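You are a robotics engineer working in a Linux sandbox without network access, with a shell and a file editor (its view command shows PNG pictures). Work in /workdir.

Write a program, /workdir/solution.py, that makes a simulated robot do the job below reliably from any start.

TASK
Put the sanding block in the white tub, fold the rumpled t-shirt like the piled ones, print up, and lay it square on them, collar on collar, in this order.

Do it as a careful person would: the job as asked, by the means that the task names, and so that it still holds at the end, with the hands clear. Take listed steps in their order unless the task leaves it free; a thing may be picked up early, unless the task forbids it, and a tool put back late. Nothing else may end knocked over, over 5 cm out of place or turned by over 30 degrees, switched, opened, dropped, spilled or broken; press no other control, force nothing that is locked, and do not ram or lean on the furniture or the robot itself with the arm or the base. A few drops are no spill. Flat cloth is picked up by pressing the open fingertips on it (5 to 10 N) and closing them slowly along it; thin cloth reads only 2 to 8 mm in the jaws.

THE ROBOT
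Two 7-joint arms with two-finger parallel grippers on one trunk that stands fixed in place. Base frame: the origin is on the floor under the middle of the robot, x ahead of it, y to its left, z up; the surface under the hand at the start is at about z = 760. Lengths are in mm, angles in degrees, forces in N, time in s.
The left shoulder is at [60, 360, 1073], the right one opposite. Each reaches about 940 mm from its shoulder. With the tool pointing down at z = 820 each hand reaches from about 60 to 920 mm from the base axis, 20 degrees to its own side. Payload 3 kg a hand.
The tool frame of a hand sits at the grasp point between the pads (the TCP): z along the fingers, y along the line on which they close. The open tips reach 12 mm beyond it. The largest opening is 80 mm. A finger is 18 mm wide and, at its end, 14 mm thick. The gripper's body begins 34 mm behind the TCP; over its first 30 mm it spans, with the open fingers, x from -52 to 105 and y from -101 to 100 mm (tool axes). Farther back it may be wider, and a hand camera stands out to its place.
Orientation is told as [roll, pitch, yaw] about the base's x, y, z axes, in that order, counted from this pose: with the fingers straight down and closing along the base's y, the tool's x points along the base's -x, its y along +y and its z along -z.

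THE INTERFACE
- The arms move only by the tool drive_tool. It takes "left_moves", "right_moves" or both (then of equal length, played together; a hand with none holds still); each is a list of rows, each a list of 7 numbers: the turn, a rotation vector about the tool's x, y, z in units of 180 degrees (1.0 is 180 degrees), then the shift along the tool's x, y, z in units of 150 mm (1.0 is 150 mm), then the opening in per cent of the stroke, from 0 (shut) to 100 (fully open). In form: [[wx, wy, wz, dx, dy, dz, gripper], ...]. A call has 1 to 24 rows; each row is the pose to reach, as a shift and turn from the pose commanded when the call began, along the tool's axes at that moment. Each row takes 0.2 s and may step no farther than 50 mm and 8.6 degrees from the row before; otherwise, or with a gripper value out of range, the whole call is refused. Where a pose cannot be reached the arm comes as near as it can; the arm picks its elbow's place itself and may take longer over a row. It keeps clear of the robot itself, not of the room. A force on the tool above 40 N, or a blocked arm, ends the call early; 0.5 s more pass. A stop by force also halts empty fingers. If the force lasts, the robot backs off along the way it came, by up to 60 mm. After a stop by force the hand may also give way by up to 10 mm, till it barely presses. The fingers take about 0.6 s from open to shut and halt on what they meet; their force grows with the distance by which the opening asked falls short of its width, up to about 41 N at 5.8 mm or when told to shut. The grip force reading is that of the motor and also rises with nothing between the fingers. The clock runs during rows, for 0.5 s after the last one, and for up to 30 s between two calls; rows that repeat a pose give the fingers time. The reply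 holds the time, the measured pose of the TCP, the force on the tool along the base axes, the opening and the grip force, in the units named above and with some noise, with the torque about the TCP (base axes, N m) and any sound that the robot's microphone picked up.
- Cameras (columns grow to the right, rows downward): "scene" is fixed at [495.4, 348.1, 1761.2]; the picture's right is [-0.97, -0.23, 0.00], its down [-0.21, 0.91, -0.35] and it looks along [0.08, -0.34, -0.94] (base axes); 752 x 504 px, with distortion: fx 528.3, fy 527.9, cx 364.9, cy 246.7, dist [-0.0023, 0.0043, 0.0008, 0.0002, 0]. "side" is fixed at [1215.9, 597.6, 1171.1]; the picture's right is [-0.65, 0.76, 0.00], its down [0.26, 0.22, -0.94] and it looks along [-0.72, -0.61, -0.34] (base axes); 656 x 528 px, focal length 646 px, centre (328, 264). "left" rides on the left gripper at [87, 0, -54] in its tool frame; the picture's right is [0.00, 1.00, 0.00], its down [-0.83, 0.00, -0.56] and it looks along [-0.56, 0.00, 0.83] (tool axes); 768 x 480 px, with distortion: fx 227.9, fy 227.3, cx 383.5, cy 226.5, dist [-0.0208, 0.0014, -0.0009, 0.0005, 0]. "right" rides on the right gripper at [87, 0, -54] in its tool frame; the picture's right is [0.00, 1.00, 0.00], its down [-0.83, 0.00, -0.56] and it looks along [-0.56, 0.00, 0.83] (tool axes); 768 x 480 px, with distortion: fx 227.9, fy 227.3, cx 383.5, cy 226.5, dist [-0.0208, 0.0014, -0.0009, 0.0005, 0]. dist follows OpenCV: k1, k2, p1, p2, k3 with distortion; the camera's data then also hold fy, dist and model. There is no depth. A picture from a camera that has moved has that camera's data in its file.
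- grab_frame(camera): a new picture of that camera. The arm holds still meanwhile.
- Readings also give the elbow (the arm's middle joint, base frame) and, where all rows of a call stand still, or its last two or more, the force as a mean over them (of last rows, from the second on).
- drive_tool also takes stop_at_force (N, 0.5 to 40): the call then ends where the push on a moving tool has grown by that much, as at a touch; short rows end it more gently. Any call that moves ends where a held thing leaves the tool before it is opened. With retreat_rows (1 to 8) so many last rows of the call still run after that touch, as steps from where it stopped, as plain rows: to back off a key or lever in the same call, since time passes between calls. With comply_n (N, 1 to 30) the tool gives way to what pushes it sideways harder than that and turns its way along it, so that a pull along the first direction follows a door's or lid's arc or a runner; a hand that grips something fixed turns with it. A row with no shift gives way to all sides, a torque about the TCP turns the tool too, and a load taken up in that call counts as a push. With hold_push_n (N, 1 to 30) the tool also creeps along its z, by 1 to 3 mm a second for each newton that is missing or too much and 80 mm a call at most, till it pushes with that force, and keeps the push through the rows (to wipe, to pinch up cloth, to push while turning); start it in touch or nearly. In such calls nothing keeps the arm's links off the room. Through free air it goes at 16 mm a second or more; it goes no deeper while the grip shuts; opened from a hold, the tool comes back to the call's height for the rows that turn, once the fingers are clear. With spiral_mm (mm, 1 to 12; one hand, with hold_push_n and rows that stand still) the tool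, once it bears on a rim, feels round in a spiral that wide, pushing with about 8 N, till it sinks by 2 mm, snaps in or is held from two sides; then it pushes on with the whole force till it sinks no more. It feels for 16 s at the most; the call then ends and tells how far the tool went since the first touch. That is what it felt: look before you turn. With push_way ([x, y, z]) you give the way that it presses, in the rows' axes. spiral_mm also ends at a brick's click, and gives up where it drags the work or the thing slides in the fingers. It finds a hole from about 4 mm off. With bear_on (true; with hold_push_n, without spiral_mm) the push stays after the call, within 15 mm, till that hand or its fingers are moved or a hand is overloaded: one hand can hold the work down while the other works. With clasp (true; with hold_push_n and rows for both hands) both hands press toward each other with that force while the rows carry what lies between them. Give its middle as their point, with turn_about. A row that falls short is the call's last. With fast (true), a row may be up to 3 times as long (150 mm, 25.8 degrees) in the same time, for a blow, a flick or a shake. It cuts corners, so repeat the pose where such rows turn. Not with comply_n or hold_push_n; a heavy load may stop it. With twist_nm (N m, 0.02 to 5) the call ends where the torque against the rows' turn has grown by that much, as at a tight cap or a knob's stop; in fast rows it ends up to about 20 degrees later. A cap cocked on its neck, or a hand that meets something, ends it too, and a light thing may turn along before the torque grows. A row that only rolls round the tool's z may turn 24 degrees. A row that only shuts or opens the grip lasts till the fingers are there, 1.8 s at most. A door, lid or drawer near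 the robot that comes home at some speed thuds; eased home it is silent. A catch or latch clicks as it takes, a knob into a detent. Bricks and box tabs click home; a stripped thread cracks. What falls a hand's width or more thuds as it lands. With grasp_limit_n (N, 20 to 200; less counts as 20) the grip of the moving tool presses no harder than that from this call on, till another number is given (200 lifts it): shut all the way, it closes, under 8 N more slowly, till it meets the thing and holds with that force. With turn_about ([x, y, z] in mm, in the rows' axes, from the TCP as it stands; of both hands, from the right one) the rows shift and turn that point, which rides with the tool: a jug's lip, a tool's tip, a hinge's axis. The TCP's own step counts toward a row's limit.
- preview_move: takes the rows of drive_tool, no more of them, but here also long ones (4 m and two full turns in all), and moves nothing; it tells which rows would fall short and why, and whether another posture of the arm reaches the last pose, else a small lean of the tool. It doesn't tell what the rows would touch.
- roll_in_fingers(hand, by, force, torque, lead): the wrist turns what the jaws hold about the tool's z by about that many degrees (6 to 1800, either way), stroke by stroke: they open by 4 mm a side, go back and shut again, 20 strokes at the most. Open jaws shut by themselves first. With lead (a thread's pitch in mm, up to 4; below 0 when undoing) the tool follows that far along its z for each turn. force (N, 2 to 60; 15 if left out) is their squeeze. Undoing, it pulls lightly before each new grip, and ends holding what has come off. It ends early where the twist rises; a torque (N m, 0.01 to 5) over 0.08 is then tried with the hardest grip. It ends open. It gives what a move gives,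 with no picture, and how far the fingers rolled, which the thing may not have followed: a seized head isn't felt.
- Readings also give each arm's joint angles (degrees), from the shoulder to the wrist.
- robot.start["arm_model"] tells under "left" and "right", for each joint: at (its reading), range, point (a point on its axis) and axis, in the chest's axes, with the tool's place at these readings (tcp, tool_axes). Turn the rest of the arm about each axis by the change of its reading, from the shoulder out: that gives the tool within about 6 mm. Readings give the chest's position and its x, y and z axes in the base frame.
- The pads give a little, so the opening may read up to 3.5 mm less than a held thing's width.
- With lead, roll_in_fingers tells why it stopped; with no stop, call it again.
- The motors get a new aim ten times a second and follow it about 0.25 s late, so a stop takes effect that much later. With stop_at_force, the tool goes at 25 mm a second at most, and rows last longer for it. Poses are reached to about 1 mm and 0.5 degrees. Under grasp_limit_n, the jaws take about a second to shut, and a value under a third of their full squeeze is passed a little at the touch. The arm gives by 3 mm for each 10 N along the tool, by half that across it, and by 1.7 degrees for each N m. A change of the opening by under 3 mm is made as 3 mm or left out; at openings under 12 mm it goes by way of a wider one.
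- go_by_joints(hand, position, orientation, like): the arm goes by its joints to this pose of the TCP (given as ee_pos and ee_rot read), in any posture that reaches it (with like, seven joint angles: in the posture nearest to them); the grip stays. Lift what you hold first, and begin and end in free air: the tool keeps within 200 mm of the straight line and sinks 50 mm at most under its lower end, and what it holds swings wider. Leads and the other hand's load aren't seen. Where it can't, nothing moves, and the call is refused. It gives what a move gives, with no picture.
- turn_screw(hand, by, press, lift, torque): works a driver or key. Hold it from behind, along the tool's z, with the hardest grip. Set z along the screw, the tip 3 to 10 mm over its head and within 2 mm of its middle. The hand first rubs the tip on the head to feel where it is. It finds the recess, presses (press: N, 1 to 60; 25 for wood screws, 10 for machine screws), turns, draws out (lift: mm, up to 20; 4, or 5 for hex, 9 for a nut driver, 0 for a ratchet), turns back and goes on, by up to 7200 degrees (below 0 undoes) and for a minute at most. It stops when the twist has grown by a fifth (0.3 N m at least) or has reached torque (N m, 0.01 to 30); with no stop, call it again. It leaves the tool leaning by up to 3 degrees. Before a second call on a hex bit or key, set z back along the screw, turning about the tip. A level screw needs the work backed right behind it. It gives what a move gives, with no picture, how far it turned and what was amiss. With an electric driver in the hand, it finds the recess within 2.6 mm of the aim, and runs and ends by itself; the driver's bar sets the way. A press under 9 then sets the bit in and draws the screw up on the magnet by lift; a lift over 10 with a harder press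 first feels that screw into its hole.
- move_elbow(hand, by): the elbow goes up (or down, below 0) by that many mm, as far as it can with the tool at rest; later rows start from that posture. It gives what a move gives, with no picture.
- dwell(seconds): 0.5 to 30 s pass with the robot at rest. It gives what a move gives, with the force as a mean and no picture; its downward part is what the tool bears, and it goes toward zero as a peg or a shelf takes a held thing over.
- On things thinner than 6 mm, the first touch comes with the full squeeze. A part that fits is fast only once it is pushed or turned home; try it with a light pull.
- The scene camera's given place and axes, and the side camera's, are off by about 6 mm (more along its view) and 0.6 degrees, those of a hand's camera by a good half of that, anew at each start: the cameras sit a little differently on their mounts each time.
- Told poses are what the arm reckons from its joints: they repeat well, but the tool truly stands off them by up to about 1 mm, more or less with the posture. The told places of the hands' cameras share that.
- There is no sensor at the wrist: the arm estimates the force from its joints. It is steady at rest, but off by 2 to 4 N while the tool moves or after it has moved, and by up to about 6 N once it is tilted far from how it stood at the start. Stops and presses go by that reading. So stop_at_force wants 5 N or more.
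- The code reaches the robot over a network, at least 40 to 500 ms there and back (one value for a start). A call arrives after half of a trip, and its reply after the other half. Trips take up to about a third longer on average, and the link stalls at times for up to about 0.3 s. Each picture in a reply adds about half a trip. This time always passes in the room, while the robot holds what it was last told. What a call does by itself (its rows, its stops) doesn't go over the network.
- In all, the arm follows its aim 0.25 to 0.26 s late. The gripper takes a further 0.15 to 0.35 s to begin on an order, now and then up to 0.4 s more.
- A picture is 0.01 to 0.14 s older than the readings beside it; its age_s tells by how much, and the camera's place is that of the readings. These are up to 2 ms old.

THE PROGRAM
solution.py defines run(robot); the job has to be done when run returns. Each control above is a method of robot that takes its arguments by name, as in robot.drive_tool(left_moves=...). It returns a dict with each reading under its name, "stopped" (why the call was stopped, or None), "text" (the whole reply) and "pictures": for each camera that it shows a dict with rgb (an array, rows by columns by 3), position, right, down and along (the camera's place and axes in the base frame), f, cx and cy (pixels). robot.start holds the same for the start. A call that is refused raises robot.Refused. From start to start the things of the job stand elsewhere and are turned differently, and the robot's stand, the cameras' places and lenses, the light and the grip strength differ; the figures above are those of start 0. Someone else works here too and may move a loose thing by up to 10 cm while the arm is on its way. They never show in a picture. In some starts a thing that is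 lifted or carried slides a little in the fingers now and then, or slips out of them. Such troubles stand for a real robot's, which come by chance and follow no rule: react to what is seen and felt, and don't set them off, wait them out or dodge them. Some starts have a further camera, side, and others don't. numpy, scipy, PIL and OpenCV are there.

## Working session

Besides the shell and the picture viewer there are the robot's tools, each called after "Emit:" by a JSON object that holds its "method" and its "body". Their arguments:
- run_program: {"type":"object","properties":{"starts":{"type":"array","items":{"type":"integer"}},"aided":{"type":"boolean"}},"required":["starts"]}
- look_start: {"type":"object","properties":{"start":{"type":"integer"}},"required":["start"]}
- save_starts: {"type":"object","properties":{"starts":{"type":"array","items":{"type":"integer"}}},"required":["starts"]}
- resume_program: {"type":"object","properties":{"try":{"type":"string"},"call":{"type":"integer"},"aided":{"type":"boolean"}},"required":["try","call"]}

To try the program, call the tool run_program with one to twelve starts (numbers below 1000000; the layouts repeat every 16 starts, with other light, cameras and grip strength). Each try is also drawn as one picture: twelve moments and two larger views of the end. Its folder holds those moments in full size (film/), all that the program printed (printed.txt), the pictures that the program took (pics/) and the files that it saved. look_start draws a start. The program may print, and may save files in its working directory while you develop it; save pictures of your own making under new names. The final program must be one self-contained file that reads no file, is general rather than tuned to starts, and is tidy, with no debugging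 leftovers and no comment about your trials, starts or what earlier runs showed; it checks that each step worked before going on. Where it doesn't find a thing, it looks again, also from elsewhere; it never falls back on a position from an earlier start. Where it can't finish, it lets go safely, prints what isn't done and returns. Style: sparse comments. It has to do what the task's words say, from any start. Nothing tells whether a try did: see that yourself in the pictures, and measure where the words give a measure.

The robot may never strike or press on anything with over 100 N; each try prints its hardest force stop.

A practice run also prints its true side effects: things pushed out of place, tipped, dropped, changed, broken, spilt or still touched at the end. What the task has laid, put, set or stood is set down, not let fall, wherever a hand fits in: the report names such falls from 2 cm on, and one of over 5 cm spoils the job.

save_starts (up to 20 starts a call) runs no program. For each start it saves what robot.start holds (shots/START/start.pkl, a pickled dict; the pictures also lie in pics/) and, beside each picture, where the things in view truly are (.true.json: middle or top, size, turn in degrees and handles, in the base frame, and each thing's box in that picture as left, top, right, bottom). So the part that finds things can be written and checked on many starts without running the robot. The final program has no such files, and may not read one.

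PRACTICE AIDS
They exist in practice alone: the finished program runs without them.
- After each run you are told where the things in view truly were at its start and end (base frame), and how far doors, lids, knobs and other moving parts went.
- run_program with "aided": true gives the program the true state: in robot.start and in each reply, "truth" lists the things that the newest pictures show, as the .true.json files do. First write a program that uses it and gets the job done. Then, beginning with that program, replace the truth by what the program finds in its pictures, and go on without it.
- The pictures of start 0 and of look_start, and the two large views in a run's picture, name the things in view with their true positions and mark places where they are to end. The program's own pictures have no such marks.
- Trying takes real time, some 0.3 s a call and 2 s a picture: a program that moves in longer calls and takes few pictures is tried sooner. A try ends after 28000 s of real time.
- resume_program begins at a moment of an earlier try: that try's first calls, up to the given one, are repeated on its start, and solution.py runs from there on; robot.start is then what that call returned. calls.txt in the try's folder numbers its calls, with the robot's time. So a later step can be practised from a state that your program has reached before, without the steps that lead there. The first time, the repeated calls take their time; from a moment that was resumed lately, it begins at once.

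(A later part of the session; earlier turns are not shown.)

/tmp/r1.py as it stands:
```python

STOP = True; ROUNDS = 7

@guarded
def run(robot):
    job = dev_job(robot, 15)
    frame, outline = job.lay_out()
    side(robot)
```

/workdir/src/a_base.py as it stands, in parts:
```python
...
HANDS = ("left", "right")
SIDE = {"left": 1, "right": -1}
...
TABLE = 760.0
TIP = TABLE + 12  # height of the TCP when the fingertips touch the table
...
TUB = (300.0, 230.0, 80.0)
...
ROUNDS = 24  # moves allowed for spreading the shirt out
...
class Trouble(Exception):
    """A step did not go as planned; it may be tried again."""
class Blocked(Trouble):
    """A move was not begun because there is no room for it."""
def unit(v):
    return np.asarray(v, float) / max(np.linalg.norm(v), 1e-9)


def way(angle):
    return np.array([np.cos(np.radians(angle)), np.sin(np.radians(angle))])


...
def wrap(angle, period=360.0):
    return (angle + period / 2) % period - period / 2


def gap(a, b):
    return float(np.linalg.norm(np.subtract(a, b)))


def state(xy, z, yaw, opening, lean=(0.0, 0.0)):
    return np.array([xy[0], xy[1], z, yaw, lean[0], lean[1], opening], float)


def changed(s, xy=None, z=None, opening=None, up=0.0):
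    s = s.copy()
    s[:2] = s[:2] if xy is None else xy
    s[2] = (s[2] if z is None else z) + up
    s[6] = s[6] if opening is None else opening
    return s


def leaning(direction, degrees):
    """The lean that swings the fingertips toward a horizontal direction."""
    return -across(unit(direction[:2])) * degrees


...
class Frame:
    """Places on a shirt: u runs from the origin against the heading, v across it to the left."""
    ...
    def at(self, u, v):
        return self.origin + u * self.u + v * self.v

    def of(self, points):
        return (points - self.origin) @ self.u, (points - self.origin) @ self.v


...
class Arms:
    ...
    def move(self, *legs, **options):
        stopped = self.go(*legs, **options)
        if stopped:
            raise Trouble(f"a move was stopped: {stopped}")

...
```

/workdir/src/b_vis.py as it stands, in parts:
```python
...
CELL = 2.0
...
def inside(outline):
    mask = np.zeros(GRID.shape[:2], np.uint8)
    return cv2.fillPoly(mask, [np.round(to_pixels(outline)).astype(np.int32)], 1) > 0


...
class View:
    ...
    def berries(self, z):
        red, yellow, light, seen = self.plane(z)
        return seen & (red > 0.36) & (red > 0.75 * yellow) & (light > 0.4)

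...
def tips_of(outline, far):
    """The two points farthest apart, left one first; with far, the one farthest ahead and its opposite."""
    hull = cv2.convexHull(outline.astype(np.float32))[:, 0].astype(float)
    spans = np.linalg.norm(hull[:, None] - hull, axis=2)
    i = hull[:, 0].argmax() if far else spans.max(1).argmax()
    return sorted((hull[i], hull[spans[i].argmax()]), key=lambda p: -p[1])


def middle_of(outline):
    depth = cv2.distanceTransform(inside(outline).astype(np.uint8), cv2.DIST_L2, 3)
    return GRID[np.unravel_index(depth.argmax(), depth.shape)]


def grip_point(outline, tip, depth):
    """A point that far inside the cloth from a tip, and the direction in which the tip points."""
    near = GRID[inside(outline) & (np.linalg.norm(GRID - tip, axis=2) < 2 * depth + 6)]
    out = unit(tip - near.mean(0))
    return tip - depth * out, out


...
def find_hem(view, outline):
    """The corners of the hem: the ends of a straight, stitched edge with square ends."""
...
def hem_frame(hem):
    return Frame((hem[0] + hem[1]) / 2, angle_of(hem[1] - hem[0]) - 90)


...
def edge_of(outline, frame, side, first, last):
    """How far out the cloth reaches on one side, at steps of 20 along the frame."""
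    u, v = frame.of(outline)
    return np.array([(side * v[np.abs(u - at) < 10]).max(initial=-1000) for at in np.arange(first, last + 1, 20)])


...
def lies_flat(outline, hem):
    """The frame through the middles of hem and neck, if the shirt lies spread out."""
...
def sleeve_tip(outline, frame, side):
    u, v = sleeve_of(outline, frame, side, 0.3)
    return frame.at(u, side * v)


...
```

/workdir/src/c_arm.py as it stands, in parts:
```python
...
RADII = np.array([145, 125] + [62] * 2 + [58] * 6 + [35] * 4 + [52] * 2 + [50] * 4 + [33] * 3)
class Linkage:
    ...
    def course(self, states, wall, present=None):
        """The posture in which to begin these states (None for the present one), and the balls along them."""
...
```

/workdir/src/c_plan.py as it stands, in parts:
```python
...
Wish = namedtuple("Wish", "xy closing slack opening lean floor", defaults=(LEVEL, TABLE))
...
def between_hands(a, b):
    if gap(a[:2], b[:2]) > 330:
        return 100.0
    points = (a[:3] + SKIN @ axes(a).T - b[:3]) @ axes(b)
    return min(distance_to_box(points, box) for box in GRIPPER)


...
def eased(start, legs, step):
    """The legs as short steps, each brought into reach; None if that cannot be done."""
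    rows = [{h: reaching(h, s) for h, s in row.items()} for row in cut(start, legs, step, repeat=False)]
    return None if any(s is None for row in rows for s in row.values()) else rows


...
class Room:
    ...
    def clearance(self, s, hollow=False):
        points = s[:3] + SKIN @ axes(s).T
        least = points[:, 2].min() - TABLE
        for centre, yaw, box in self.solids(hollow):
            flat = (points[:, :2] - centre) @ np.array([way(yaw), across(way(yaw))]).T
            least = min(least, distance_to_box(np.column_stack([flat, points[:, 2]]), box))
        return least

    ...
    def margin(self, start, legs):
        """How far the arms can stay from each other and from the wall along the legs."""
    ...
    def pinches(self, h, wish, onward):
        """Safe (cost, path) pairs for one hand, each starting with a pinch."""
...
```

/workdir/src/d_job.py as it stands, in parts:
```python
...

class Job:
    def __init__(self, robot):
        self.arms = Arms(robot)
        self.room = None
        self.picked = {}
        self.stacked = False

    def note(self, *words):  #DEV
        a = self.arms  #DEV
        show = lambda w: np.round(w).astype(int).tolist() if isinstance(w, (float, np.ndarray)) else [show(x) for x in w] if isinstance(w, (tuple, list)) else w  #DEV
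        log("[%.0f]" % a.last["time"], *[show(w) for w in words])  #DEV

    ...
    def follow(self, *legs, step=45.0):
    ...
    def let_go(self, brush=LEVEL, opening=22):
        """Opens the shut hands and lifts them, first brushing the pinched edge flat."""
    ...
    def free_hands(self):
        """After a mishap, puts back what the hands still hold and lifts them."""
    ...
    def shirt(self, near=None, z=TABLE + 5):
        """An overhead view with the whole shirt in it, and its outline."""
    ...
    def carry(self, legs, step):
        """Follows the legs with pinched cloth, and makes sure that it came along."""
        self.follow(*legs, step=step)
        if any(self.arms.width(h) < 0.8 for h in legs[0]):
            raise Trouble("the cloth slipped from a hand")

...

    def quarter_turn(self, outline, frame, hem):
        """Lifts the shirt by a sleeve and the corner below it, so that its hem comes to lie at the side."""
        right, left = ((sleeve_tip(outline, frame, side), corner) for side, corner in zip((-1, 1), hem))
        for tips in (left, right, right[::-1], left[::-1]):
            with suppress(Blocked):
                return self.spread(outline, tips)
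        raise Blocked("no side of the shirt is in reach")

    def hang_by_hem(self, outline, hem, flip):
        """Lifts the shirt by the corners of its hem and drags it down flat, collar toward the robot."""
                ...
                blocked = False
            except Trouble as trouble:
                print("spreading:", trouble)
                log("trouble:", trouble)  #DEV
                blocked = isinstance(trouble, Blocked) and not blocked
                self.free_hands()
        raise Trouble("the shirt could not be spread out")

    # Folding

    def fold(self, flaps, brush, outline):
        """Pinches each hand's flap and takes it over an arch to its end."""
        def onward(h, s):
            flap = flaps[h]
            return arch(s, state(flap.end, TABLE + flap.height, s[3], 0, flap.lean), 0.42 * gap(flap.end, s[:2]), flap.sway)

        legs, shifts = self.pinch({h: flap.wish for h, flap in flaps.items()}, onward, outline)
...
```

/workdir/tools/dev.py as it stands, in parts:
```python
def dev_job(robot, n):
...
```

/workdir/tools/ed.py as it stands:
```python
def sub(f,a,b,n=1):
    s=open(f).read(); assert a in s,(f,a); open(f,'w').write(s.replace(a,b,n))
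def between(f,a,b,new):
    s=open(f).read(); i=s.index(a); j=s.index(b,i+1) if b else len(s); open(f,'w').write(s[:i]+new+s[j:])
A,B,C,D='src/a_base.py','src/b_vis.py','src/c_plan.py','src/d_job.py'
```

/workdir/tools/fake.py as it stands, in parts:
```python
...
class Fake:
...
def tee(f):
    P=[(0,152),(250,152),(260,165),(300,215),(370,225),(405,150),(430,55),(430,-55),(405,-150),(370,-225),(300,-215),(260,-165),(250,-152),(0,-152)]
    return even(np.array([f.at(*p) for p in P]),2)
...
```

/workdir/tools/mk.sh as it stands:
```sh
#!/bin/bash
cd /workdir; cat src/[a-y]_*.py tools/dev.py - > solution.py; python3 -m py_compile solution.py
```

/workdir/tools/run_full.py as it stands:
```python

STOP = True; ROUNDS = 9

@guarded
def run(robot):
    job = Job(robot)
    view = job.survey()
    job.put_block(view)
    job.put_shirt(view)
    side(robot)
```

View /workdir/view/a.png

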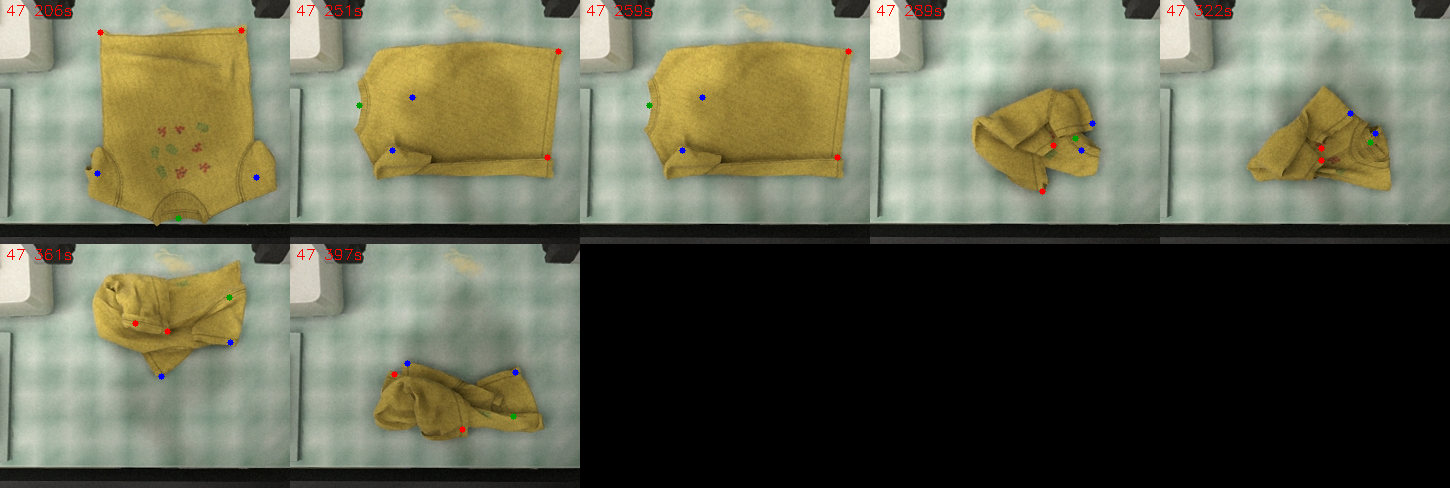

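```bash
cd /workdir && tools/mk.sh < tools/run_full.py && cat > /tmp/qt2.py <<'E'
exec(open('/workdir/tools/fake.py').read())
import sys
log=lambda *a,**k:None
def why(room,legs):
    rows=eased(legs[0],legs,45); rows=[legs[0]]+[{**legs[0],**r} for r in rows]
    H=[between_hands(r['left'],r['right'])-6 for r in rows]
    left, right = (room.linkage[h].course([row[h] for row in rows], room.wall)[1] for h in HANDS)
    apart = np.linalg.norm(left[:, :, None] - right[:, None], axis=3) - RADII - RADII[:, None]+20
    w=(right[..., 1] - RADII) - room.wall - 4
    return 'hands %.0f@%d arms %.0f@%s wall %.0f@%s'%(min(H),np.argmin(H),apart.min(),list(map(int,np.unravel_index(apart.argmin(),apart.shape))),w.min(),list(map(int,np.unravel_index(w.argmin(),w.shape))))
for n in map(int,sys.argv[1].split(',')):
  for dx,dy,hd,flip in eval(sys.argv[2]):
    job=dev_job(Fake(n),n); room=job.room
    def pinch(wishes,onward,outline=None):
        P={h:sorted(room.pinches(h,w,onward),key=lambda o:o[0]) for h,w in wishes.items()}
        ch=sorted(itertools.product(*P.values()),key=lambda c:c[0][0]+c[1][0])
        L=[[dict(zip(wishes, leg)) for leg in zip(*(c[1] for c in choice))] for choice in ch]
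        best=None
        for k,l in enumerate(L):
            m=room.margin(l[0],l)
            if best is None or m>best[0]: best=m,k,l
            if m>15: break
        print(n,(dx,dy,hd,flip),[len(p) for p in P.values()],best and ('m%.0f k%d '%best[:2]+'/'.join('%.0f^%.0f'%(s[3],np.linalg.norm(s[4:6])) for s in best[2][0].values())+(' '+why(room,best[2]) if best[0]<15 else '')),flush=True)
        raise Blocked()
    job.pinch=pinch
    g=Frame(np.array([room.near+dx,room.right+dy]),hd)
    with suppress(Blocked): job.hang_by_hem(tee(g),(g.at(0,-152),g.at(0,152)),flip)
E
(python3 /tmp/qt2.py 15,5 "[(250,200,-90,0),(250,280,-90,0),(250,280,-90,1),(330,280,-60,0),(250,520,90,0),(250,520,90,1),(250,450,90,0)]" > /tmp/o1 &
python3 /tmp/qt2.py 9,13 "[(250,200,-90,0),(250,280,-90,0),(250,280,-90,1),(330,280,-60,0),(250,520,90,0),(250,520,90,1),(250,450,90,0)]" > /tmp/o2; wait); cat /tmp/o1 /tmp/o2
```

```text
15 (250, 200, -90, 0) [12, 3] m-3 k18 -45^22/-60^32 hands -3@9 arms 57@[10, 21, 20] wall 35@[0, 0]
15 (250, 280, -90, 0) [12, 3] m15 k6 -45^0/-60^32
15 (250, 280, -90, 1) [12, 12] m7 k101 -45^0/90^12 hands 9@10 arms 7@[8, 19, 12] wall 35@[0, 0]
15 (330, 280, -60, 0) [12, 12] m35 k0 -15^0/-60^0
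15 (250, 520, 90, 0) [12, 12] m17 k78 45^0/75^12
15 (250, 520, 90, 1) [12, 0] None
15 (250, 450, 90, 0) [12, 12] m15 k80 -45^0/105^12
5 (250, 200, -90, 0) [0, 11] None
5 (250, 280, -90, 0) [11, 8] m4 k27 -240^30/30^20 hands 4@9 arms 48@[36, 19, 15] wall 61@[23, 4]
5 (250, 280, -90, 1) [12, 12] m6 k61 -75^12/45^0 hands 6@12 arms 6@[8, 19, 11] wall 135@[0, 0]
5 (330, 280, -60, 0) [12, 12] m28 k0 -30^22/-60^0
5 (250, 520, 90, 0) [12, 12] m9 k80 -45^0/105^12 hands 19@12 arms 9@[8, 19, 12] wall 131@[14, 4]
5 (250, 520, 90, 1) [12, 4] m16 k3 -60^0/-60^12
5 (250, 450, 90, 0) [12, 12] m6 k140 -75^12/45^0 hands 6@12 arms 10@[8, 19, 12] wall 135@[0, 0]
9 (250, 200, -90, 0) [0, 12] None
9 (250, 280, -90, 0) [0, 12] None
9 (250, 280, -90, 1) [12, 12] m-0 k39 -90^6/45^0 hands -0@10 arms -50@[9, 19, 12] wall 135@[0, 0]
9 (330, 280, -60, 0) [0, 12] None
9 (250, 520, 90, 0) [12, 12] m6 k124 -75^12/45^0 hands 6@12 arms 10@[7, 19, 11] wall 135@[0, 0]
9 (250, 520, 90, 1) [12, 6] m16 k25 -60^0/-60^12
9 (250, 450, 90, 0) [12, 12] m-1 k108 -240^0/45^0 hands -1@10 arms -33@[8, 19, 12] wall 135@[0, 0]
13 (250, 200, -90, 0) [0, 12] None
13 (250, 280, -90, 0) [0, 12] None
13 (250, 280, -90, 1) [12, 12] m1 k130 -75^12/-90^12 hands 1@14 arms 17@[5, 19, 10] wall 31@[22, 4]
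13 (330, 280, -60, 0) [0, 12] None
13 (250, 520, 90, 0) [12, 12] m11 k130 -45^0/90^18 hands 11@10 arms 12@[5, 19, 11] wall 35@[0, 0]
13 (250, 520, 90, 1) [12, 12] m17 k9 -75^16/-45^0
13 (250, 450, 90, 0) [12, 12] m-1 k139 -45^0/-45^0 hands -1@11 arms -38@[5, 19, 10] wall 35@[0, 0]
```

```bash
cd /workdir && python3 - <<'E'
exec(open('tools/ed.py').read())
s=open(D).read()
a=s.index('    def quarter_turn('); b=s.index('    # Folding')
new='''    def hang(self, outline, points, span, aside=0):
        """Lifts the shirt by two points, the first in the left hand, and drags it down flat away from the robot."""
        room, edge = self.room, hem_frame(points[::-1])
        heading, inward = wrap(edge.heading), unit(outline.mean(0) - edge.origin)
        y = min(room.tub[0][1] - TUB[0] / 2 - 268, room.pile[0][1] - 385) - aside
        x = np.clip(705, room.near + 385, room.near + 408)

        def onward(h, s):
            halfway = (edge.origin + [x - 220, y]) / 2 + SIDE[h] * span / 2 * way(heading / 2 + 90)
            path = ((280, 480), (370, 470), (370, 430), (335, 370), (80, 70), (0, 20))
            from_tub = leaning((0, 1), 16 * (h == "left"))
            return ([changed(s, up=40, opening=0), changed(s, xy=s[:2] + 60 * inward, up=190, opening=0)]
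                    + [state(halfway, TABLE + 340, s[3] - heading / 2, 0)] * int(abs(heading) > 30)
                    + [state((x - back, y + SIDE[h] * span / 2), TABLE + z, s[3] - heading, 0, from_tub * (z < 100)) for back, z in path])

        legs, _ = self.pinch({h: Wish(xy, heading + 90, 90, 30) for h, xy in zip(HANDS, points)}, onward, outline)
        self.carry(legs[:2], 30)
        self.follow(*legs[2:], step=30)
        self.let_go()

    def hang_by_hem(self, outline, hem, flip):
        """Lays the shirt down with its collar toward the robot; with flip, turned over."""
        points = [hem_frame(hem).at(15, side * (gap(*hem) / 2 - 12)) for side in (1, -1)]
        self.hang(outline, points[::-1] if flip else points, np.clip(gap(*points), 262, 282))

    def hang_by_side(self, outline, hem):
        """Turns a shirt that lies print up over, so that its hem comes to lie on the left."""
        frame = hem_frame(hem)
        points = [frame.at(15, gap(*hem) / 2 - 12), grip_point(outline, sleeve_tip(outline, frame, 1), 17)[0]]
        self.hang(outline, points, gap(*points), aside=ASIDE)

    def lay_out(self, near=None):
        """Spreads the shirt out face down; returns its frame and outline."""
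        hangs, spreads = 0, 0
        for _ in range(ROUNDS):
            view, outline = self.shirt(near)
            near = None
            hem = find_hem(view, outline)
            frame = hem and hem_frame(hem)
            whole = hem and frame.of(outline)[0].max() > 340
            face_up = whole and (view.berries(TABLE + 5) & inside(outline)).sum() * CELL ** 2 > 500
            flat = whole and hangs and not face_up and lies_flat(outline, hem)
            if flat and self.room.clearance(state(flat.at(25, gap(*hem) / 2 - 8), TIP, flat.heading, 26)) < 5:
                flat = None
            self.note("lay_out", hem, frame and frame.heading, "up" if face_up else "", "FLAT" if flat else "")  #DEV
            if flat:
                return flat, outline
            moves = []
            if face_up and abs(wrap(frame.heading)) < 55:
                moves = [(self.hang_by_side, outline, hem), (self.hang_by_hem, outline, hem, False)]
            elif whole and hangs >= 2:
                moves = [(self.spread, outline, [sleeve_tip(outline, frame, side) for side in (1, -1)])]
            elif hem and hangs < 2:
                flip = bool(face_up or abs(wrap(frame.heading)) > 110)
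                moves = [(self.hang_by_hem, outline, hem, way_round) for way_round in (flip, not flip)]
            moves += [(self.spread, outline, tips_of(outline, far=spreads % 4 > 0)), (self.drag, middle_of(outline))]
            try:
                done = first_possible(moves)
                log("did", done.__name__)  #DEV
                hangs, spreads = (hangs + 1) * (done == self.hang_by_hem), (spreads + 1) * (done == self.spread)
            except Trouble as trouble:
                print("spreading:", trouble)
                log("trouble:", trouble)  #DEV
                self.free_hands()
                spreads += 1
        raise Trouble("the shirt could not be spread out")

'''
s=s[:a]+new+s[b:]
s=s.replace('''class Job:''','''ASIDE = 50  #DEV


def first_possible(moves):
    """Makes the first of the (function, arguments...) moves that there is room for; returns its function."""
    for move, *arguments in moves:
        with suppress(Blocked):
            move(*arguments)
            return move
    raise Trouble("no way of taking hold of the shirt is in reach")


class Job:''')
open(D,'w').write(s)
E
tools/mk.sh < tools/run_full.py
sed -i 's/with suppress(Blocked): job.hang_by_hem(tee(g),(g.at(0,-152),g.at(0,152)),flip)/with suppress(Blocked): job.hang_by_hem(tee(g),(g.at(0,-152),g.at(0,152)),flip) if flip<2 else job.hang_by_side(tee(g),(g.at(0,-152),g.at(0,152)))/' /tmp/qt2.py
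T="[(410,400,0,2),(250,280,-90,0),(330,280,-60,0),(260,540,90,0),(260,500,90,0),(260,500,80,0),(260,500,100,0),(250,520,90,1),(100,400,180,1)]"
(python3 /tmp/qt2.py 15,5,1 "$T" > /tmp/o1 &
python3 /tmp/qt2.py 9,13,0 "$T" > /tmp/o2; wait); cat /tmp/o1 /tmp/o2
```

```text
15 (410, 400, 0, 2) [12, 0] None
15 (250, 280, -90, 0) [12, 3] m24 k0 -60^0/-60^32
15 (330, 280, -60, 0) [12, 12] m35 k0 -15^0/-60^0
15 (260, 540, 90, 0) [12, 12] m23 k0 -90^0/90^0
15 (260, 500, 90, 0) [12, 12] m18 k0 -90^0/90^0
15 (260, 500, 80, 0) [12, 12] m35 k0 -100^0/80^0
15 (260, 500, 100, 0) [12, 12] m28 k8 -80^12/100^0
15 (250, 520, 90, 1) [12, 0] None
15 (100, 400, 180, 1) [12, 12] m29 k0 0^0/0^12
5 (410, 400, 0, 2) [12, 0] None
5 (250, 280, -90, 0) [11, 8] m21 k0 -240^30/-60^32
5 (330, 280, -60, 0) [12, 12] m35 k0 -30^22/-60^0
5 (260, 540, 90, 0) [12, 12] m22 k4 -90^0/90^12
5 (260, 500, 90, 0) [12, 12] m17 k4 -90^0/90^12
5 (260, 500, 80, 0) [12, 12] m16 k0 -100^0/80^0
5 (260, 500, 100, 0) [12, 12] m22 k51 -80^12/85^12
5 (250, 520, 90, 1) [12, 4] m36 k0 -90^0/-60^12
5 (100, 400, 180, 1) [12, 12] m38 k0 0^0/0^18
1 (410, 400, 0, 2) [12, 3] m35 k2 64^0/49^12
1 (250, 280, -90, 0) [12, 6] m32 k0 -225^26/-75^0
1 (330, 280, -60, 0) [12, 12] m22 k9 -180^34/-90^0
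1 (260, 540, 90, 0) [12, 12] m22 k12 -90^0/90^12
1 (260, 500, 90, 0) [12, 12] m17 k12 -90^0/90^12
1 (260, 500, 80, 0) [12, 12] m24 k0 -100^0/80^0
1 (260, 500, 100, 0) [12, 12] m24 k84 -80^12/85^12
1 (250, 520, 90, 1) [12, 1] m29 k0 -90^0/-60^12
1 (100, 400, 180, 1) [12, 12] m18 k0 0^0/0^0
9 (410, 400, 0, 2) [12, 1] m83 k0 64^0/-56^12
9 (250, 280, -90, 0) [0, 12] None
9 (330, 280, -60, 0) [0, 12] None
9 (260, 540, 90, 0) [12, 12] m19 k34 -75^12/90^0
9 (260, 500, 90, 0) [12, 12] m28 k74 -90^12/90^12
9 (260, 500, 80, 0) [12, 12] m17 k13 -100^0/80^12
9 (260, 500, 100, 0) [12, 12] m14 k142 -65^12/115^12 hands 30@34 arms 14@[8, 19, 11] wall 107@[23, 4]
9 (250, 520, 90, 1) [12, 6] m36 k0 -90^0/-60^0
9 (100, 400, 180, 1) [12, 12] m38 k0 0^0/0^0
13 (410, 400, 0, 2) [12, 12] m34 k9 -41^8/34^12
13 (250, 280, -90, 0) [0, 12] None
13 (330, 280, -60, 0) [0, 12] None
13 (260, 540, 90, 0) [12, 12] m34 k33 -90^12/60^16
13 (260, 500, 90, 0) [12, 12] m33 k38 -90^12/75^12
13 (260, 500, 80, 0) [12, 12] m16 k0 -100^0/80^6
13 (260, 500, 100, 0) [12, 12] m33 k123 -80^12/85^24
13 (250, 520, 90, 1) [12, 12] m34 k0 -75^16/-60^0
13 (100, 400, 180, 1) [12, 12] m35 k0 0^0/0^0
0 (410, 400, 0, 2) [12, 12] m38 k0 64^0/34^0
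0 (250, 280, -90, 0) [0, 12] None
0 (330, 280, -60, 0) [0, 12] None
0 (260, 540, 90, 0) [12, 12] m15 k33 -75^12/90^0
0 (260, 500, 90, 0) [12, 12] m26 k66 -90^12/90^12
0 (260, 500, 80, 0) [12, 12] m30 k16 -100^12/80^0
0 (260, 500, 100, 0) [12, 12] m3 k139 -65^12/-80^12 hands 25@36 arms 3@[5, 19, 10] wall 48@[23, 4]
0 (250, 520, 90, 1) [12, 12] m36 k0 -90^8/-60^0
0 (100, 400, 180, 1) [12, 12] m38 k0 0^0/0^0
```

```bash
cd /workdir && python3 - <<'E'
exec(open('tools/ed.py').read())
sub(D,'''        points = [frame.at(15, gap(*hem) / 2 - 12), grip_point(outline, sleeve_tip(outline, frame, 1), 17)[0]]
        self.hang(outline, points, gap(*points), aside=ASIDE)''','''        points = [frame.at(u, edge_of(outline, frame, 1, u, u)[0] - 14) for u in (15, 240)]
        self.hang(outline, points, gap(*points))''')
sub(D,'''def hang(self, outline, points, span, aside=0):''','''def hang(self, outline, points, span):''')
sub(D,'''room.pile[0][1] - 385) - aside''','''room.pile[0][1] - 385)''')
sub(D,'''ASIDE = 50  #DEV


''','')
sub(D,'''        hangs, spreads = 0, 0
''','''        hangs, spreads, done = 0, 0, None
''')
sub(D,'''            face_up = whole and (view.berries(TABLE + 5) & inside(outline)).sum() * CELL ** 2 > 500
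''','''            berries = (view.berries(TABLE + 5) & inside(outline)).sum() * CELL ** 2
            face_up = whole and berries > 500 and done != self.hang_by_side
''')
sub(D,'''                spreads += 1
''','''                spreads, done = spreads + 1, None
''')
E
tools/mk.sh < tools/run_full.py
T="[(410,400,0,2),(420,390,3,2),(400,410,-4,2)]"
(python3 /tmp/qt2.py 15,5,1,2 "$T" > /tmp/o1 &
python3 /tmp/qt2.py 9,13,0,6 "$T" > /tmp/o2; wait); cat /tmp/o1 /tmp/o2; tools/mk.sh < /tmp/r1.py
```

```text
15 (410, 400, 0, 2) [12, 12] m-1 k27 -135^0/240^0 hands -1@34 arms 49@[9, 21, 22] wall 35@[0, 0]
15 (420, 390, 3, 2) [12, 12] m-1 k107 -72^12/-57^12 hands -1@33 arms 50@[9, 21, 20] wall -30@[22, 4]
15 (400, 410, -4, 2) [12, 12] m-1 k68 -139^0/236^0 hands -1@34 arms 50@[10, 21, 22] wall 35@[0, 0]
5 (410, 400, 0, 2) [12, 12] m3 k100 -75^0/30^0 hands 11@32 arms 3@[35, 18, 15] wall 28@[21, 4]
5 (420, 390, 3, 2) [12, 12] m10 k15 -72^0/33^0 hands 11@32 arms 10@[35, 18, 15] wall 44@[21, 4]
5 (400, 410, -4, 2) [12, 12] m16 k72 -94^12/11^0
1 (410, 400, 0, 2) [12, 12] m11 k64 -75^12/30^0 hands 11@33 arms 35@[1, 9, 19] wall 35@[0, 0]
1 (420, 390, 3, 2) [12, 12] m11 k24 -72^12/33^0 hands 11@33 arms 44@[1, 9, 19] wall 35@[0, 0]
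1 (400, 410, -4, 2) [10, 12] m1 k65 -49^12/116^0 hands 1@34 arms 25@[3, 9, 19] wall 35@[0, 0]
2 (410, 400, 0, 2) [12, 12] m-1 k10 -45^0/240^0 hands -1@34 arms 45@[9, 22, 22] wall 35@[0, 0]
2 (420, 390, 3, 2) [12, 12] m-1 k36 -42^0/228^0 hands -1@32 arms 46@[8, 22, 22] wall 35@[0, 0]
2 (400, 410, -4, 2) [12, 12] m-1 k65 -139^0/236^0 hands -1@34 arms 50@[10, 21, 22] wall 35@[0, 0]
9 (410, 400, 0, 2) [12, 12] m16 k79 -90^6/15^0
9 (420, 390, 3, 2) [12, 12] m11 k38 -72^0/33^0 hands 11@32 arms 30@[34, 18, 15] wall 101@[21, 4]
9 (400, 410, -4, 2) [12, 12] m16 k91 -94^10/11^0
13 (410, 400, 0, 2) [12, 12] m8 k86 -15^8/60^0 hands 8@15 arms 46@[1, 14, 17] wall 35@[0, 0]
13 (420, 390, 3, 2) [12, 12] m5 k68 -27^10/78^0 hands 5@32 arms 49@[14, 22, 21] wall 35@[0, 0]
13 (400, 410, -4, 2) [12, 12] m7 k127 -19^6/56^0 hands 7@15 arms 30@[0, 9, 19] wall 35@[0, 0]
0 (410, 400, 0, 2) [12, 12] m4 k53 -75^2/-45^0 hands 4@34 arms 46@[37, 18, 15] wall 67@[23, 4]
0 (420, 390, 3, 2) [12, 12] m4 k14 -72^4/-42^0 hands 4@32 arms 47@[35, 18, 15] wall 72@[21, 4]
0 (400, 410, -4, 2) [12, 12] m4 k69 -79^2/-49^0 hands 4@34 arms 34@[1, 9, 19] wall 62@[23, 4]
6 (410, 400, 0, 2) [12, 12] m4 k100 -75^0/30^0 hands 11@32 arms 4@[35, 18, 15] wall 28@[21, 4]
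6 (420, 390, 3, 2) [12, 12] m10 k40 -72^0/33^0 hands 11@32 arms 10@[35, 18, 15] wall 45@[21, 4]
6 (400, 410, -4, 2) [12, 12] m16 k98 -94^12/11^0
```

Emit:
{"method": "resume_program", "body": {"try": "050_start47", "call": 93, "aided": true}}

```text
start 47: the program ran to its end; ended at 545 s after 120 calls; force stops 0; side effects: none; picture: runs/052_start47/film.png
truly, at the start (base frame, mm): sanding block middle [493.0, -201.0, 774.0], turned -29.0 degrees; shirt tub top [646.0, 295.0, 764.0], turned -87.0 degrees; yellow t-shirt middle [332.0, 82.0, 792.0], its own corners (two of the hem, then the upper outer ends) [[258.0, 54.0, 761.0], [325.0, 83.0, 761.0], [409.0, 2.0, 761.0], [257.0, 139.0, 761.0]], the middle of its top edge [419.0, 85.0, 765.0], 21% lying open; drying box door middle [751.0, -176.0, 887.0], turned to 0.0 degrees (shut 0.0, open 110.0); white tub middle [646.0, 295.0, 800.0], turned -87.0 degrees; drying box knob middle [744.0, -354.0, 840.0], turned to -35.0 degrees (shut -35.0, open 35.0); folded yellow t-shirt middle [364.0, 362.0, 800.0], turned -91.0 degrees; paint cup middle [670.0, 500.0, 790.0], turned -90.0 degrees; folded yellow t-shirt middle [362.0, 352.0, 779.0], turned -93.0 degrees; shirt pile board middle [362.0, 357.0, 764.0], turned -92.0 degrees; bead jar lid middle [820.0, 510.0, 847.0], turned -90.0 degrees; drying box plug middle [670.0, -548.0, 920.0], turned 180.0 degrees; bead jar middle [820.0, 510.0, 805.0], turned -90.0 degrees; glue bowl middle [670.0, 615.0, 780.0], turned -90.0 degrees; drying box cord middle [721.0, -490.0, 791.0]; press screw middle [970.0, 219.0, 963.0], turned to 0.0 degrees (shut 0.0, open 1620.0)
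truly, at the end (base frame, mm): sanding block middle [671.0, 297.0, 778.0], turned 4.0 degrees; shirt tub top [646.0, 295.0, 764.0], turned -87.0 degrees; yellow t-shirt middle [408.0, -105.0, 767.0], its own corners (two of the hem, then the upper outer ends) [[617.0, -245.0, 762.0], [599.0, 18.0, 772.0], [325.0, 29.0, 768.0], [295.0, -277.0, 761.0]], the middle of its top edge [220.0, -107.0, 762.0], 86% lying open; drying box door middle [751.0, -176.0, 887.0], turned to 0.0 degrees (shut 0.0, open 110.0); white tub middle [646.0, 295.0, 800.0], turned -87.0 degrees; folded yellow t-shirt middle [362.0, 352.0, 779.0], turned -93.0 degrees; folded yellow t-shirt middle [364.0, 362.0, 800.0], turned -91.0 degrees; shirt pile board middle [362.0, 357.0, 764.0], turned -92.0 degrees; drying box knob middle [744.0, -354.0, 840.0], turned to -35.0 degrees (shut -35.0, open 35.0); press plate middle [970.0, 200.0, 829.0], slid to -0.0 (shut 0.0, open 14.0); press ram middle [970.0, 200.0, 861.0], slid to 0.0 (shut 0.0, open 36.0)
truly, parts that move: drying box door turns from 0 (shut) to 110 (open) degrees: 0 at the start, 0 to 0 on the way, 0 at the end; drying box knob turns from -35 (shut) to 35 (open) degrees: -35 at the start, -35 to -35 on the way, -35 at the end; press screw turns from 0 (shut) to 1620 (open) degrees: 0 at the start, 0 to 0 on the way, 0 at the end; press ram slides from 0 (shut) to 36 (open) mm: 0 at the start, 0 to 0 on the way, 0 at the end; press plate slides from 0 (shut) to 14 (open) mm: -0 at the start, -0 to -0 on the way, -0 at the end; drying box fan turns from 0 (shut) to 360 (open) degrees: 0 at the start, 0 to 0 on the way, 0 at the end
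spreading: a move was stopped: a hand fell short of its goal
spreading: a move was stopped: a hand fell short of its goal
FAILED Trouble('the shirt could not be spread out')
```

```bash
cd /workdir && cat runs/052_start47/dev.txt | cut -c1-220 | head -24; python3 tools/lay.py 052 47
```

```text
hemcost 0.5 [206] lay_out [[631, -269], [621, 33]] 2 up 
w0.02 w0.05 [220] shift [0, -1] [-1, 3]
[230] pinched l[606,17,776,-43,0,0] w4.6 r[615,-255,775,2,0,0] w2.7
did hang_by_hem
{r 25>0} hemcost -0.1 [253] lay_out [[627, -267], [624, 32]] 1 up 
{r 2>10} w0.03 w0.02 [268] shift [0, -1] [-1, 1]
[273] pinched l[610,16,776,-44,0,0] w3.6 r[612,-252,775,1,0,0] w2.6
did hang_by_hem
hemcost 1.5 [296] lay_out [[631, -267], [605, 39]] 5 up 
w0.03 w0.03 [308] shift [1, 3] [-1, 3]
[318] pinched l[594,28,776,50,0,0] w3.1 r[614,-253,775,5,0,0] w4.2
did hang_by_hem
hemcost -0.6 [342] lay_out [[629, -285], [646, 16]] -3 up 
{r 20>10} w0.02 w0.02 [362] shift [0, 1] [-1, 3]
[368] pinched l[630,5,776,-4,0,0] w3.2 r[614,-268,775,-3,0,0] w2.6
did hang_by_hem
hemcost -0.0 [392] lay_out [[631, -267], [628, 25]] 1 up 
{m-7} {m-4} {m1} {m-2} {m-7} {m-4} {m1} {r 122>40} w0.03 w0.03 [418] shift [0, -1] [0, 1]
[423] pinched l[613,14,776,-56,0,0] w3.9 r[388,62,775,214,0,0] w3.6
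SHORT [[590.0, -39.0, 962.0, -56.0, 0.0, 0.0, 0.0], [364.0, 5.0, 962.0, 214.0, 0.0, 0.0, 0.0]] ['right hand out of reach, approached as far as the arm can: row 4 (row 4: the arm would meet the other arm; short by 21.0 mm
trouble: a move was stopped: a hand fell short of its goal
{m1} {m1} {m1} {l -33>0} {r 43>0} hemcost 2.3 [450] lay_out [[646, -242], [652, 6]] -1 up 
{m14} {r -4>10} w0.03 w0.03 [468] shift [0, 0] [-1, 3]
[478] pinched l[636,-6,776,-1,0,0] w3.4 r[634,-225,777,-1,0,-12] w3.6
```

View /workdir/view/a.png

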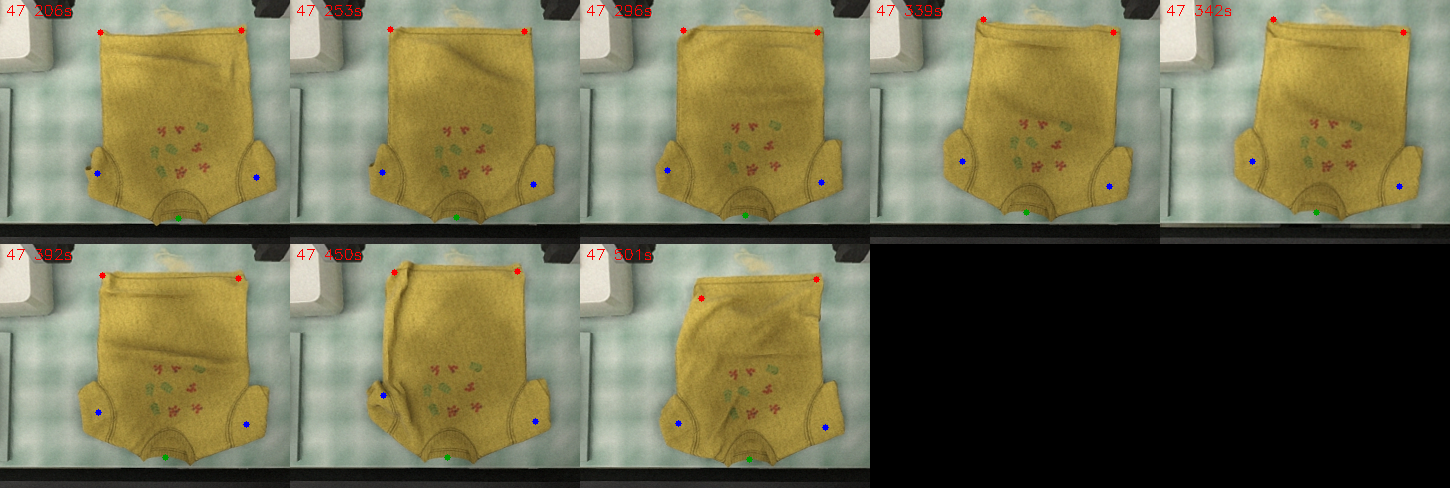

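```bash
cd /workdir && python3 - <<'E'
exec(open('tools/ed.py').read())
sub(D,'''        points = [frame.at(u, edge_of(outline, frame, 1, u, u)[0] - 14) for u in (15, 240)]
        self.hang(outline, points, gap(*points))''','''        points = [frame.at(15, gap(*hem) / 2 - 12), grip_point(outline, sleeve_tip(outline, frame, 1), 17)[0]]
        self.hang(outline, points, max(290, gap(*points)), 80)''')
sub(D,'''def hang(self, outline, points, span):''','''def hang(self, outline, points, span, short):''')
sub(D,'''room.pile[0][1] - 385)
        x = np.clip(705, room.near + 385, room.near + 408)''','''room.pile[0][1] - 385) - max(0, span - 282) / 2
        x = np.clip(705, room.near + 385, room.near + 408)''')
sub(D,'''(335, 370), (80, 70), (0, 20))''','''(335, 370), (80 + short, 70), (short, 20))''')
sub(D,'''def hang_by_hem(self, outline, hem, flip):''','''def hang_by_hem(self, outline, hem, flip, short=0):''')
sub(D,'''np.clip(gap(*points), 262, 282))''','''np.clip(gap(*points), 262, 282), short)''')
sub(D,'''[(self.hang_by_hem, outline, hem, way_round) for way_round in (flip, not flip)]''','''[(self.hang_by_hem, outline, hem, *how) for how in itertools.product((flip, not flip), (0, 70))]''')
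sub(D,'''moves = [(self.hang_by_side, outline, hem), (self.hang_by_hem, outline, hem, False)]''','''moves = [(self.hang_by_side, outline, hem)] + [(self.hang_by_hem, outline, hem, False)] * (hangs < 2)''')
E
tools/mk.sh < tools/run_full.py
T="[(410,400,0,2),(420,390,3,2),(400,410,-4,2),(180,560,90,0),(190,550,80,0),(190,550,100,0)]"
(python3 /tmp/qt2.py 15,5,1,2 "$T" > /tmp/o1 &
python3 /tmp/qt2.py 9,13,0,6 "$T" > /tmp/o2; wait); cat /tmp/o1 /tmp/o2
```

```text
15 (410, 400, 0, 2) [12, 12] m24 k5 64^0/244^0
15 (420, 390, 3, 2) [12, 12] m34 k10 67^0/247^0
15 (400, 410, -4, 2) [12, 12] m17 k5 60^0/240^0
15 (180, 560, 90, 0) [12, 12] m35 k0 -90^0/90^0
15 (190, 550, 80, 0) [12, 12] m35 k0 -100^0/80^0
15 (190, 550, 100, 0) [12, 12] m15 k0 -80^0/100^0
5 (410, 400, 0, 2) [12, 12] m26 k0 64^0/79^0
5 (420, 390, 3, 2) [12, 12] m40 k0 52^0/82^0
5 (400, 410, -4, 2) [12, 12] m31 k4 60^0/105^0
5 (180, 560, 90, 0) [12, 12] m18 k0 -90^0/90^0
5 (190, 550, 80, 0) [12, 12] m36 k0 -100^0/80^0
5 (190, 550, 100, 0) [12, 12] m25 k5 -80^12/100^0
1 (410, 400, 0, 2) [12, 12] m18 k5 64^0/244^0
1 (420, 390, 3, 2) [12, 12] m23 k8 67^0/247^0
1 (400, 410, -4, 2) [8, 12] m35 k6 75^0/75^12
1 (180, 560, 90, 0) [12, 12] m23 k0 -90^0/90^0
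1 (190, 550, 80, 0) [12, 12] m35 k0 -100^0/80^0
1 (190, 550, 100, 0) [12, 12] m30 k9 -80^12/100^0
2 (410, 400, 0, 2) [12, 12] m24 k7 64^0/244^0
2 (420, 390, 3, 2) [12, 12] m34 k11 67^0/247^0
2 (400, 410, -4, 2) [12, 12] m17 k5 60^0/240^0
2 (180, 560, 90, 0) [12, 12] m35 k0 -90^0/90^0
2 (190, 550, 80, 0) [12, 12] m35 k0 -100^0/80^0
2 (190, 550, 100, 0) [12, 12] m15 k0 -80^0/100^0
9 (410, 400, 0, 2) [12, 12] m69 k0 64^0/79^0
9 (420, 390, 3, 2) [12, 12] m83 k0 -98^0/82^0
9 (400, 410, -4, 2) [12, 12] m47 k0 60^0/75^0
9 (180, 560, 90, 0) [12, 12] m19 k12 -90^0/90^12
9 (190, 550, 80, 0) [12, 12] m19 k0 -100^0/80^0
9 (190, 550, 100, 0) [12, 12] m25 k71 -80^12/100^12
13 (410, 400, 0, 2) [12, 12] m35 k39 -41^8/79^12
13 (420, 390, 3, 2) [12, 12] m31 k0 -53^10/82^0
13 (400, 410, -4, 2) [12, 12] m21 k56 30^12/75^12
13 (180, 560, 90, 0) [12, 12] m22 k14 -90^0/90^12
13 (190, 550, 80, 0) [12, 12] m31 k0 -100^0/80^0
13 (190, 550, 100, 0) [12, 12] m28 k81 -80^12/100^12
0 (410, 400, 0, 2) [12, 12] m38 k0 64^0/79^0
0 (420, 390, 3, 2) [12, 12] m60 k0 -83^4/82^0
0 (400, 410, -4, 2) [12, 12] m16 k0 75^0/75^0
0 (180, 560, 90, 0) [12, 12] m29 k15 -90^12/90^0
0 (190, 550, 80, 0) [12, 12] m15 k0 -100^0/80^0
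0 (190, 550, 100, 0) [12, 12] m23 k58 -80^12/100^12
6 (410, 400, 0, 2) [12, 12] m26 k0 64^0/79^0
6 (420, 390, 3, 2) [12, 12] m41 k0 52^0/82^0
6 (400, 410, -4, 2) [12, 6] m63 k7 60^0/240^12
6 (180, 560, 90, 0) [12, 12] m18 k0 -90^0/90^0
6 (190, 550, 80, 0) [12, 12] m17 k0 -100^12/80^0
6 (190, 550, 100, 0) [12, 12] m25 k5 -80^12/100^0
```

```bash
cd /workdir && tools/mk.sh < /tmp/r1.py
```

```text
(no output)
```

Emit:
{"method": "resume_program", "body": {"try": "050_start47", "call": 93, "aided": true}}

```text
start 47: the program ran to its end; ended at 519 s after 127 calls; force stops 0; side effects: none; picture: runs/053_start47/film.png
truly, at the start (base frame, mm): sanding block middle [493.0, -201.0, 774.0], turned -29.0 degrees; shirt tub top [646.0, 295.0, 764.0], turned -87.0 degrees; yellow t-shirt middle [332.0, 82.0, 792.0], its own corners (two of the hem, then the upper outer ends) [[258.0, 54.0, 761.0], [325.0, 83.0, 761.0], [409.0, 2.0, 761.0], [257.0, 139.0, 761.0]], the middle of its top edge [419.0, 85.0, 765.0], 21% lying open; drying box door middle [751.0, -176.0, 887.0], turned to 0.0 degrees (shut 0.0, open 110.0); white tub middle [646.0, 295.0, 800.0], turned -87.0 degrees; drying box knob middle [744.0, -354.0, 840.0], turned to -35.0 degrees (shut -35.0, open 35.0); folded yellow t-shirt middle [364.0, 362.0, 800.0], turned -91.0 degrees; paint cup middle [670.0, 500.0, 790.0], turned -90.0 degrees; folded yellow t-shirt middle [362.0, 352.0, 779.0], turned -93.0 degrees; shirt pile board middle [362.0, 357.0, 764.0], turned -92.0 degrees; bead jar lid middle [820.0, 510.0, 847.0], turned -90.0 degrees; drying box plug middle [670.0, -548.0, 920.0], turned 180.0 degrees; bead jar middle [820.0, 510.0, 805.0], turned -90.0 degrees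; glue bowl middle [670.0, 615.0, 780.0], turned -90.0 degrees; drying box cord middle [721.0, -490.0, 791.0]; press screw middle [970.0, 219.0, 963.0], turned to 0.0 degrees (shut 0.0, open 1620.0)
truly, at the end (base frame, mm): sanding block middle [671.0, 297.0, 778.0], turned 4.0 degrees; shirt tub top [646.0, 295.0, 764.0], turned -87.0 degrees; yellow t-shirt middle [425.0, -172.0, 768.0], its own corners (two of the hem, then the upper outer ends) [[369.0, 54.0, 762.0], [522.0, 28.0, 771.0], [515.0, -280.0, 776.0], [242.0, -241.0, 762.0]], the middle of its top edge [386.0, -366.0, 762.0], 70% lying open; drying box knob middle [744.0, -354.0, 840.0], turned to -35.0 degrees (shut -35.0, open 35.0); drying box cord middle [721.0, -490.0, 791.0]; drying box door middle [751.0, -176.0, 887.0], turned to 0.0 degrees (shut 0.0, open 110.0); drying box plug middle [670.0, -548.0, 920.0], turned 180.0 degrees; white tub middle [646.0, 295.0, 800.0], turned -87.0 degrees; folded yellow t-shirt middle [362.0, 352.0, 779.0], turned -93.0 degrees; folded yellow t-shirt middle [364.0, 362.0, 800.0], turned -91.0 degrees; shirt pile board middle [362.0, 357.0, 764.0], turned -92.0 degrees
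truly, parts that move: drying box door turns from 0 (shut) to 110 (open) degrees: 0 at the start, 0 to 0 on the way, 0 at the end; drying box knob turns from -35 (shut) to 35 (open) degrees: -35 at the start, -35 to -35 on the way, -35 at the end; press screw turns from 0 (shut) to 1620 (open) degrees: 0 at the start, 0 to 0 on the way, 0 at the end; press ram slides from 0 (shut) to 36 (open) mm: 0 at the start, 0 to 0 on the way, 0 at the end; press plate slides from 0 (shut) to 14 (open) mm: -0 at the start, -0 to -0 on the way, -0 at the end
spreading: a move was stopped: stopped in row 18 (right hand): the arm was blocked (forearm on something outside); the commanded pose is now the measured one
FAILED Trouble('the shirt could not be spread out')
```

```bash
cd /workdir && cat runs/053_start47/dev.txt | cut -c1-220 | head -24; python3 tools/lay.py 053 47
```

```text
hemcost 0.5 [206] lay_out [[631, -269], [621, 33]] 2 up 
{r 18>40} w0.02 w0.03 [225] shift [0, 1] [0, 0]
[234] pinched l[607,21,775,70,0,0] w4.2 r[281,46,776,236,0,0] w4.4
{wall} {r 10>22} trouble: a move was stopped: stopped in row 18 (right hand): the arm was blocked (forearm on something outside); the commanded pose is now the measured one
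{wall} {r 35>0} hemcost 4.9 [276] lay_out None None  
{l -25>0} [285] shift [0, 0] [0, 0]
[296] pinched l[232,40,777,-116,0,0] w3.1 r[640,-6,779,-46,0,0] w6.1
[304] taut 500 the force on the tool changed  l[403,142,1200,0,0,0] w2.9 r[402,-358,1198,0,0,0] w3.6
did spread
hemcost 3.1 [321] lay_out None None  
{l 18>0} [328] shift [0, 0] [0, 0]
[334] pinched l[318,129,779,32,0,0] w4.8 r[472,-99,775,72,0,0] w2.9
[341] taut 333 the force on the tool changed  l[403,59,1201,0,0,0] w5.6 r[401,-275,1200,0,0,0] w2.9
did spread
hemcost 3.8 [356] lay_out None None  
{l -30>0} [365] shift [0, 0] [0, 0]
[372] pinched l[299,27,780,-125,-1,-1] w4.2 r[568,-191,775,87,0,0] w4.6
[380] taut 417 the force on the tool changed  l[402,100,1201,-1,0,0] w3.2 r[404,-317,1199,0,0,0] w4.8
did spread
hemcost 5.0 [395] lay_out None None  
[400] shift [0, 0] [0, 0]
[410] pinched l[338,83,779,-21,-1,0] w4.8 r[287,-318,777,-25,12,25] w4.9
[417] taut 472  the force on the tool changed l[402,127,1202,0,0,0] w4.9 r[402,-345,1201,1,0,0] w3.7
did spread
```

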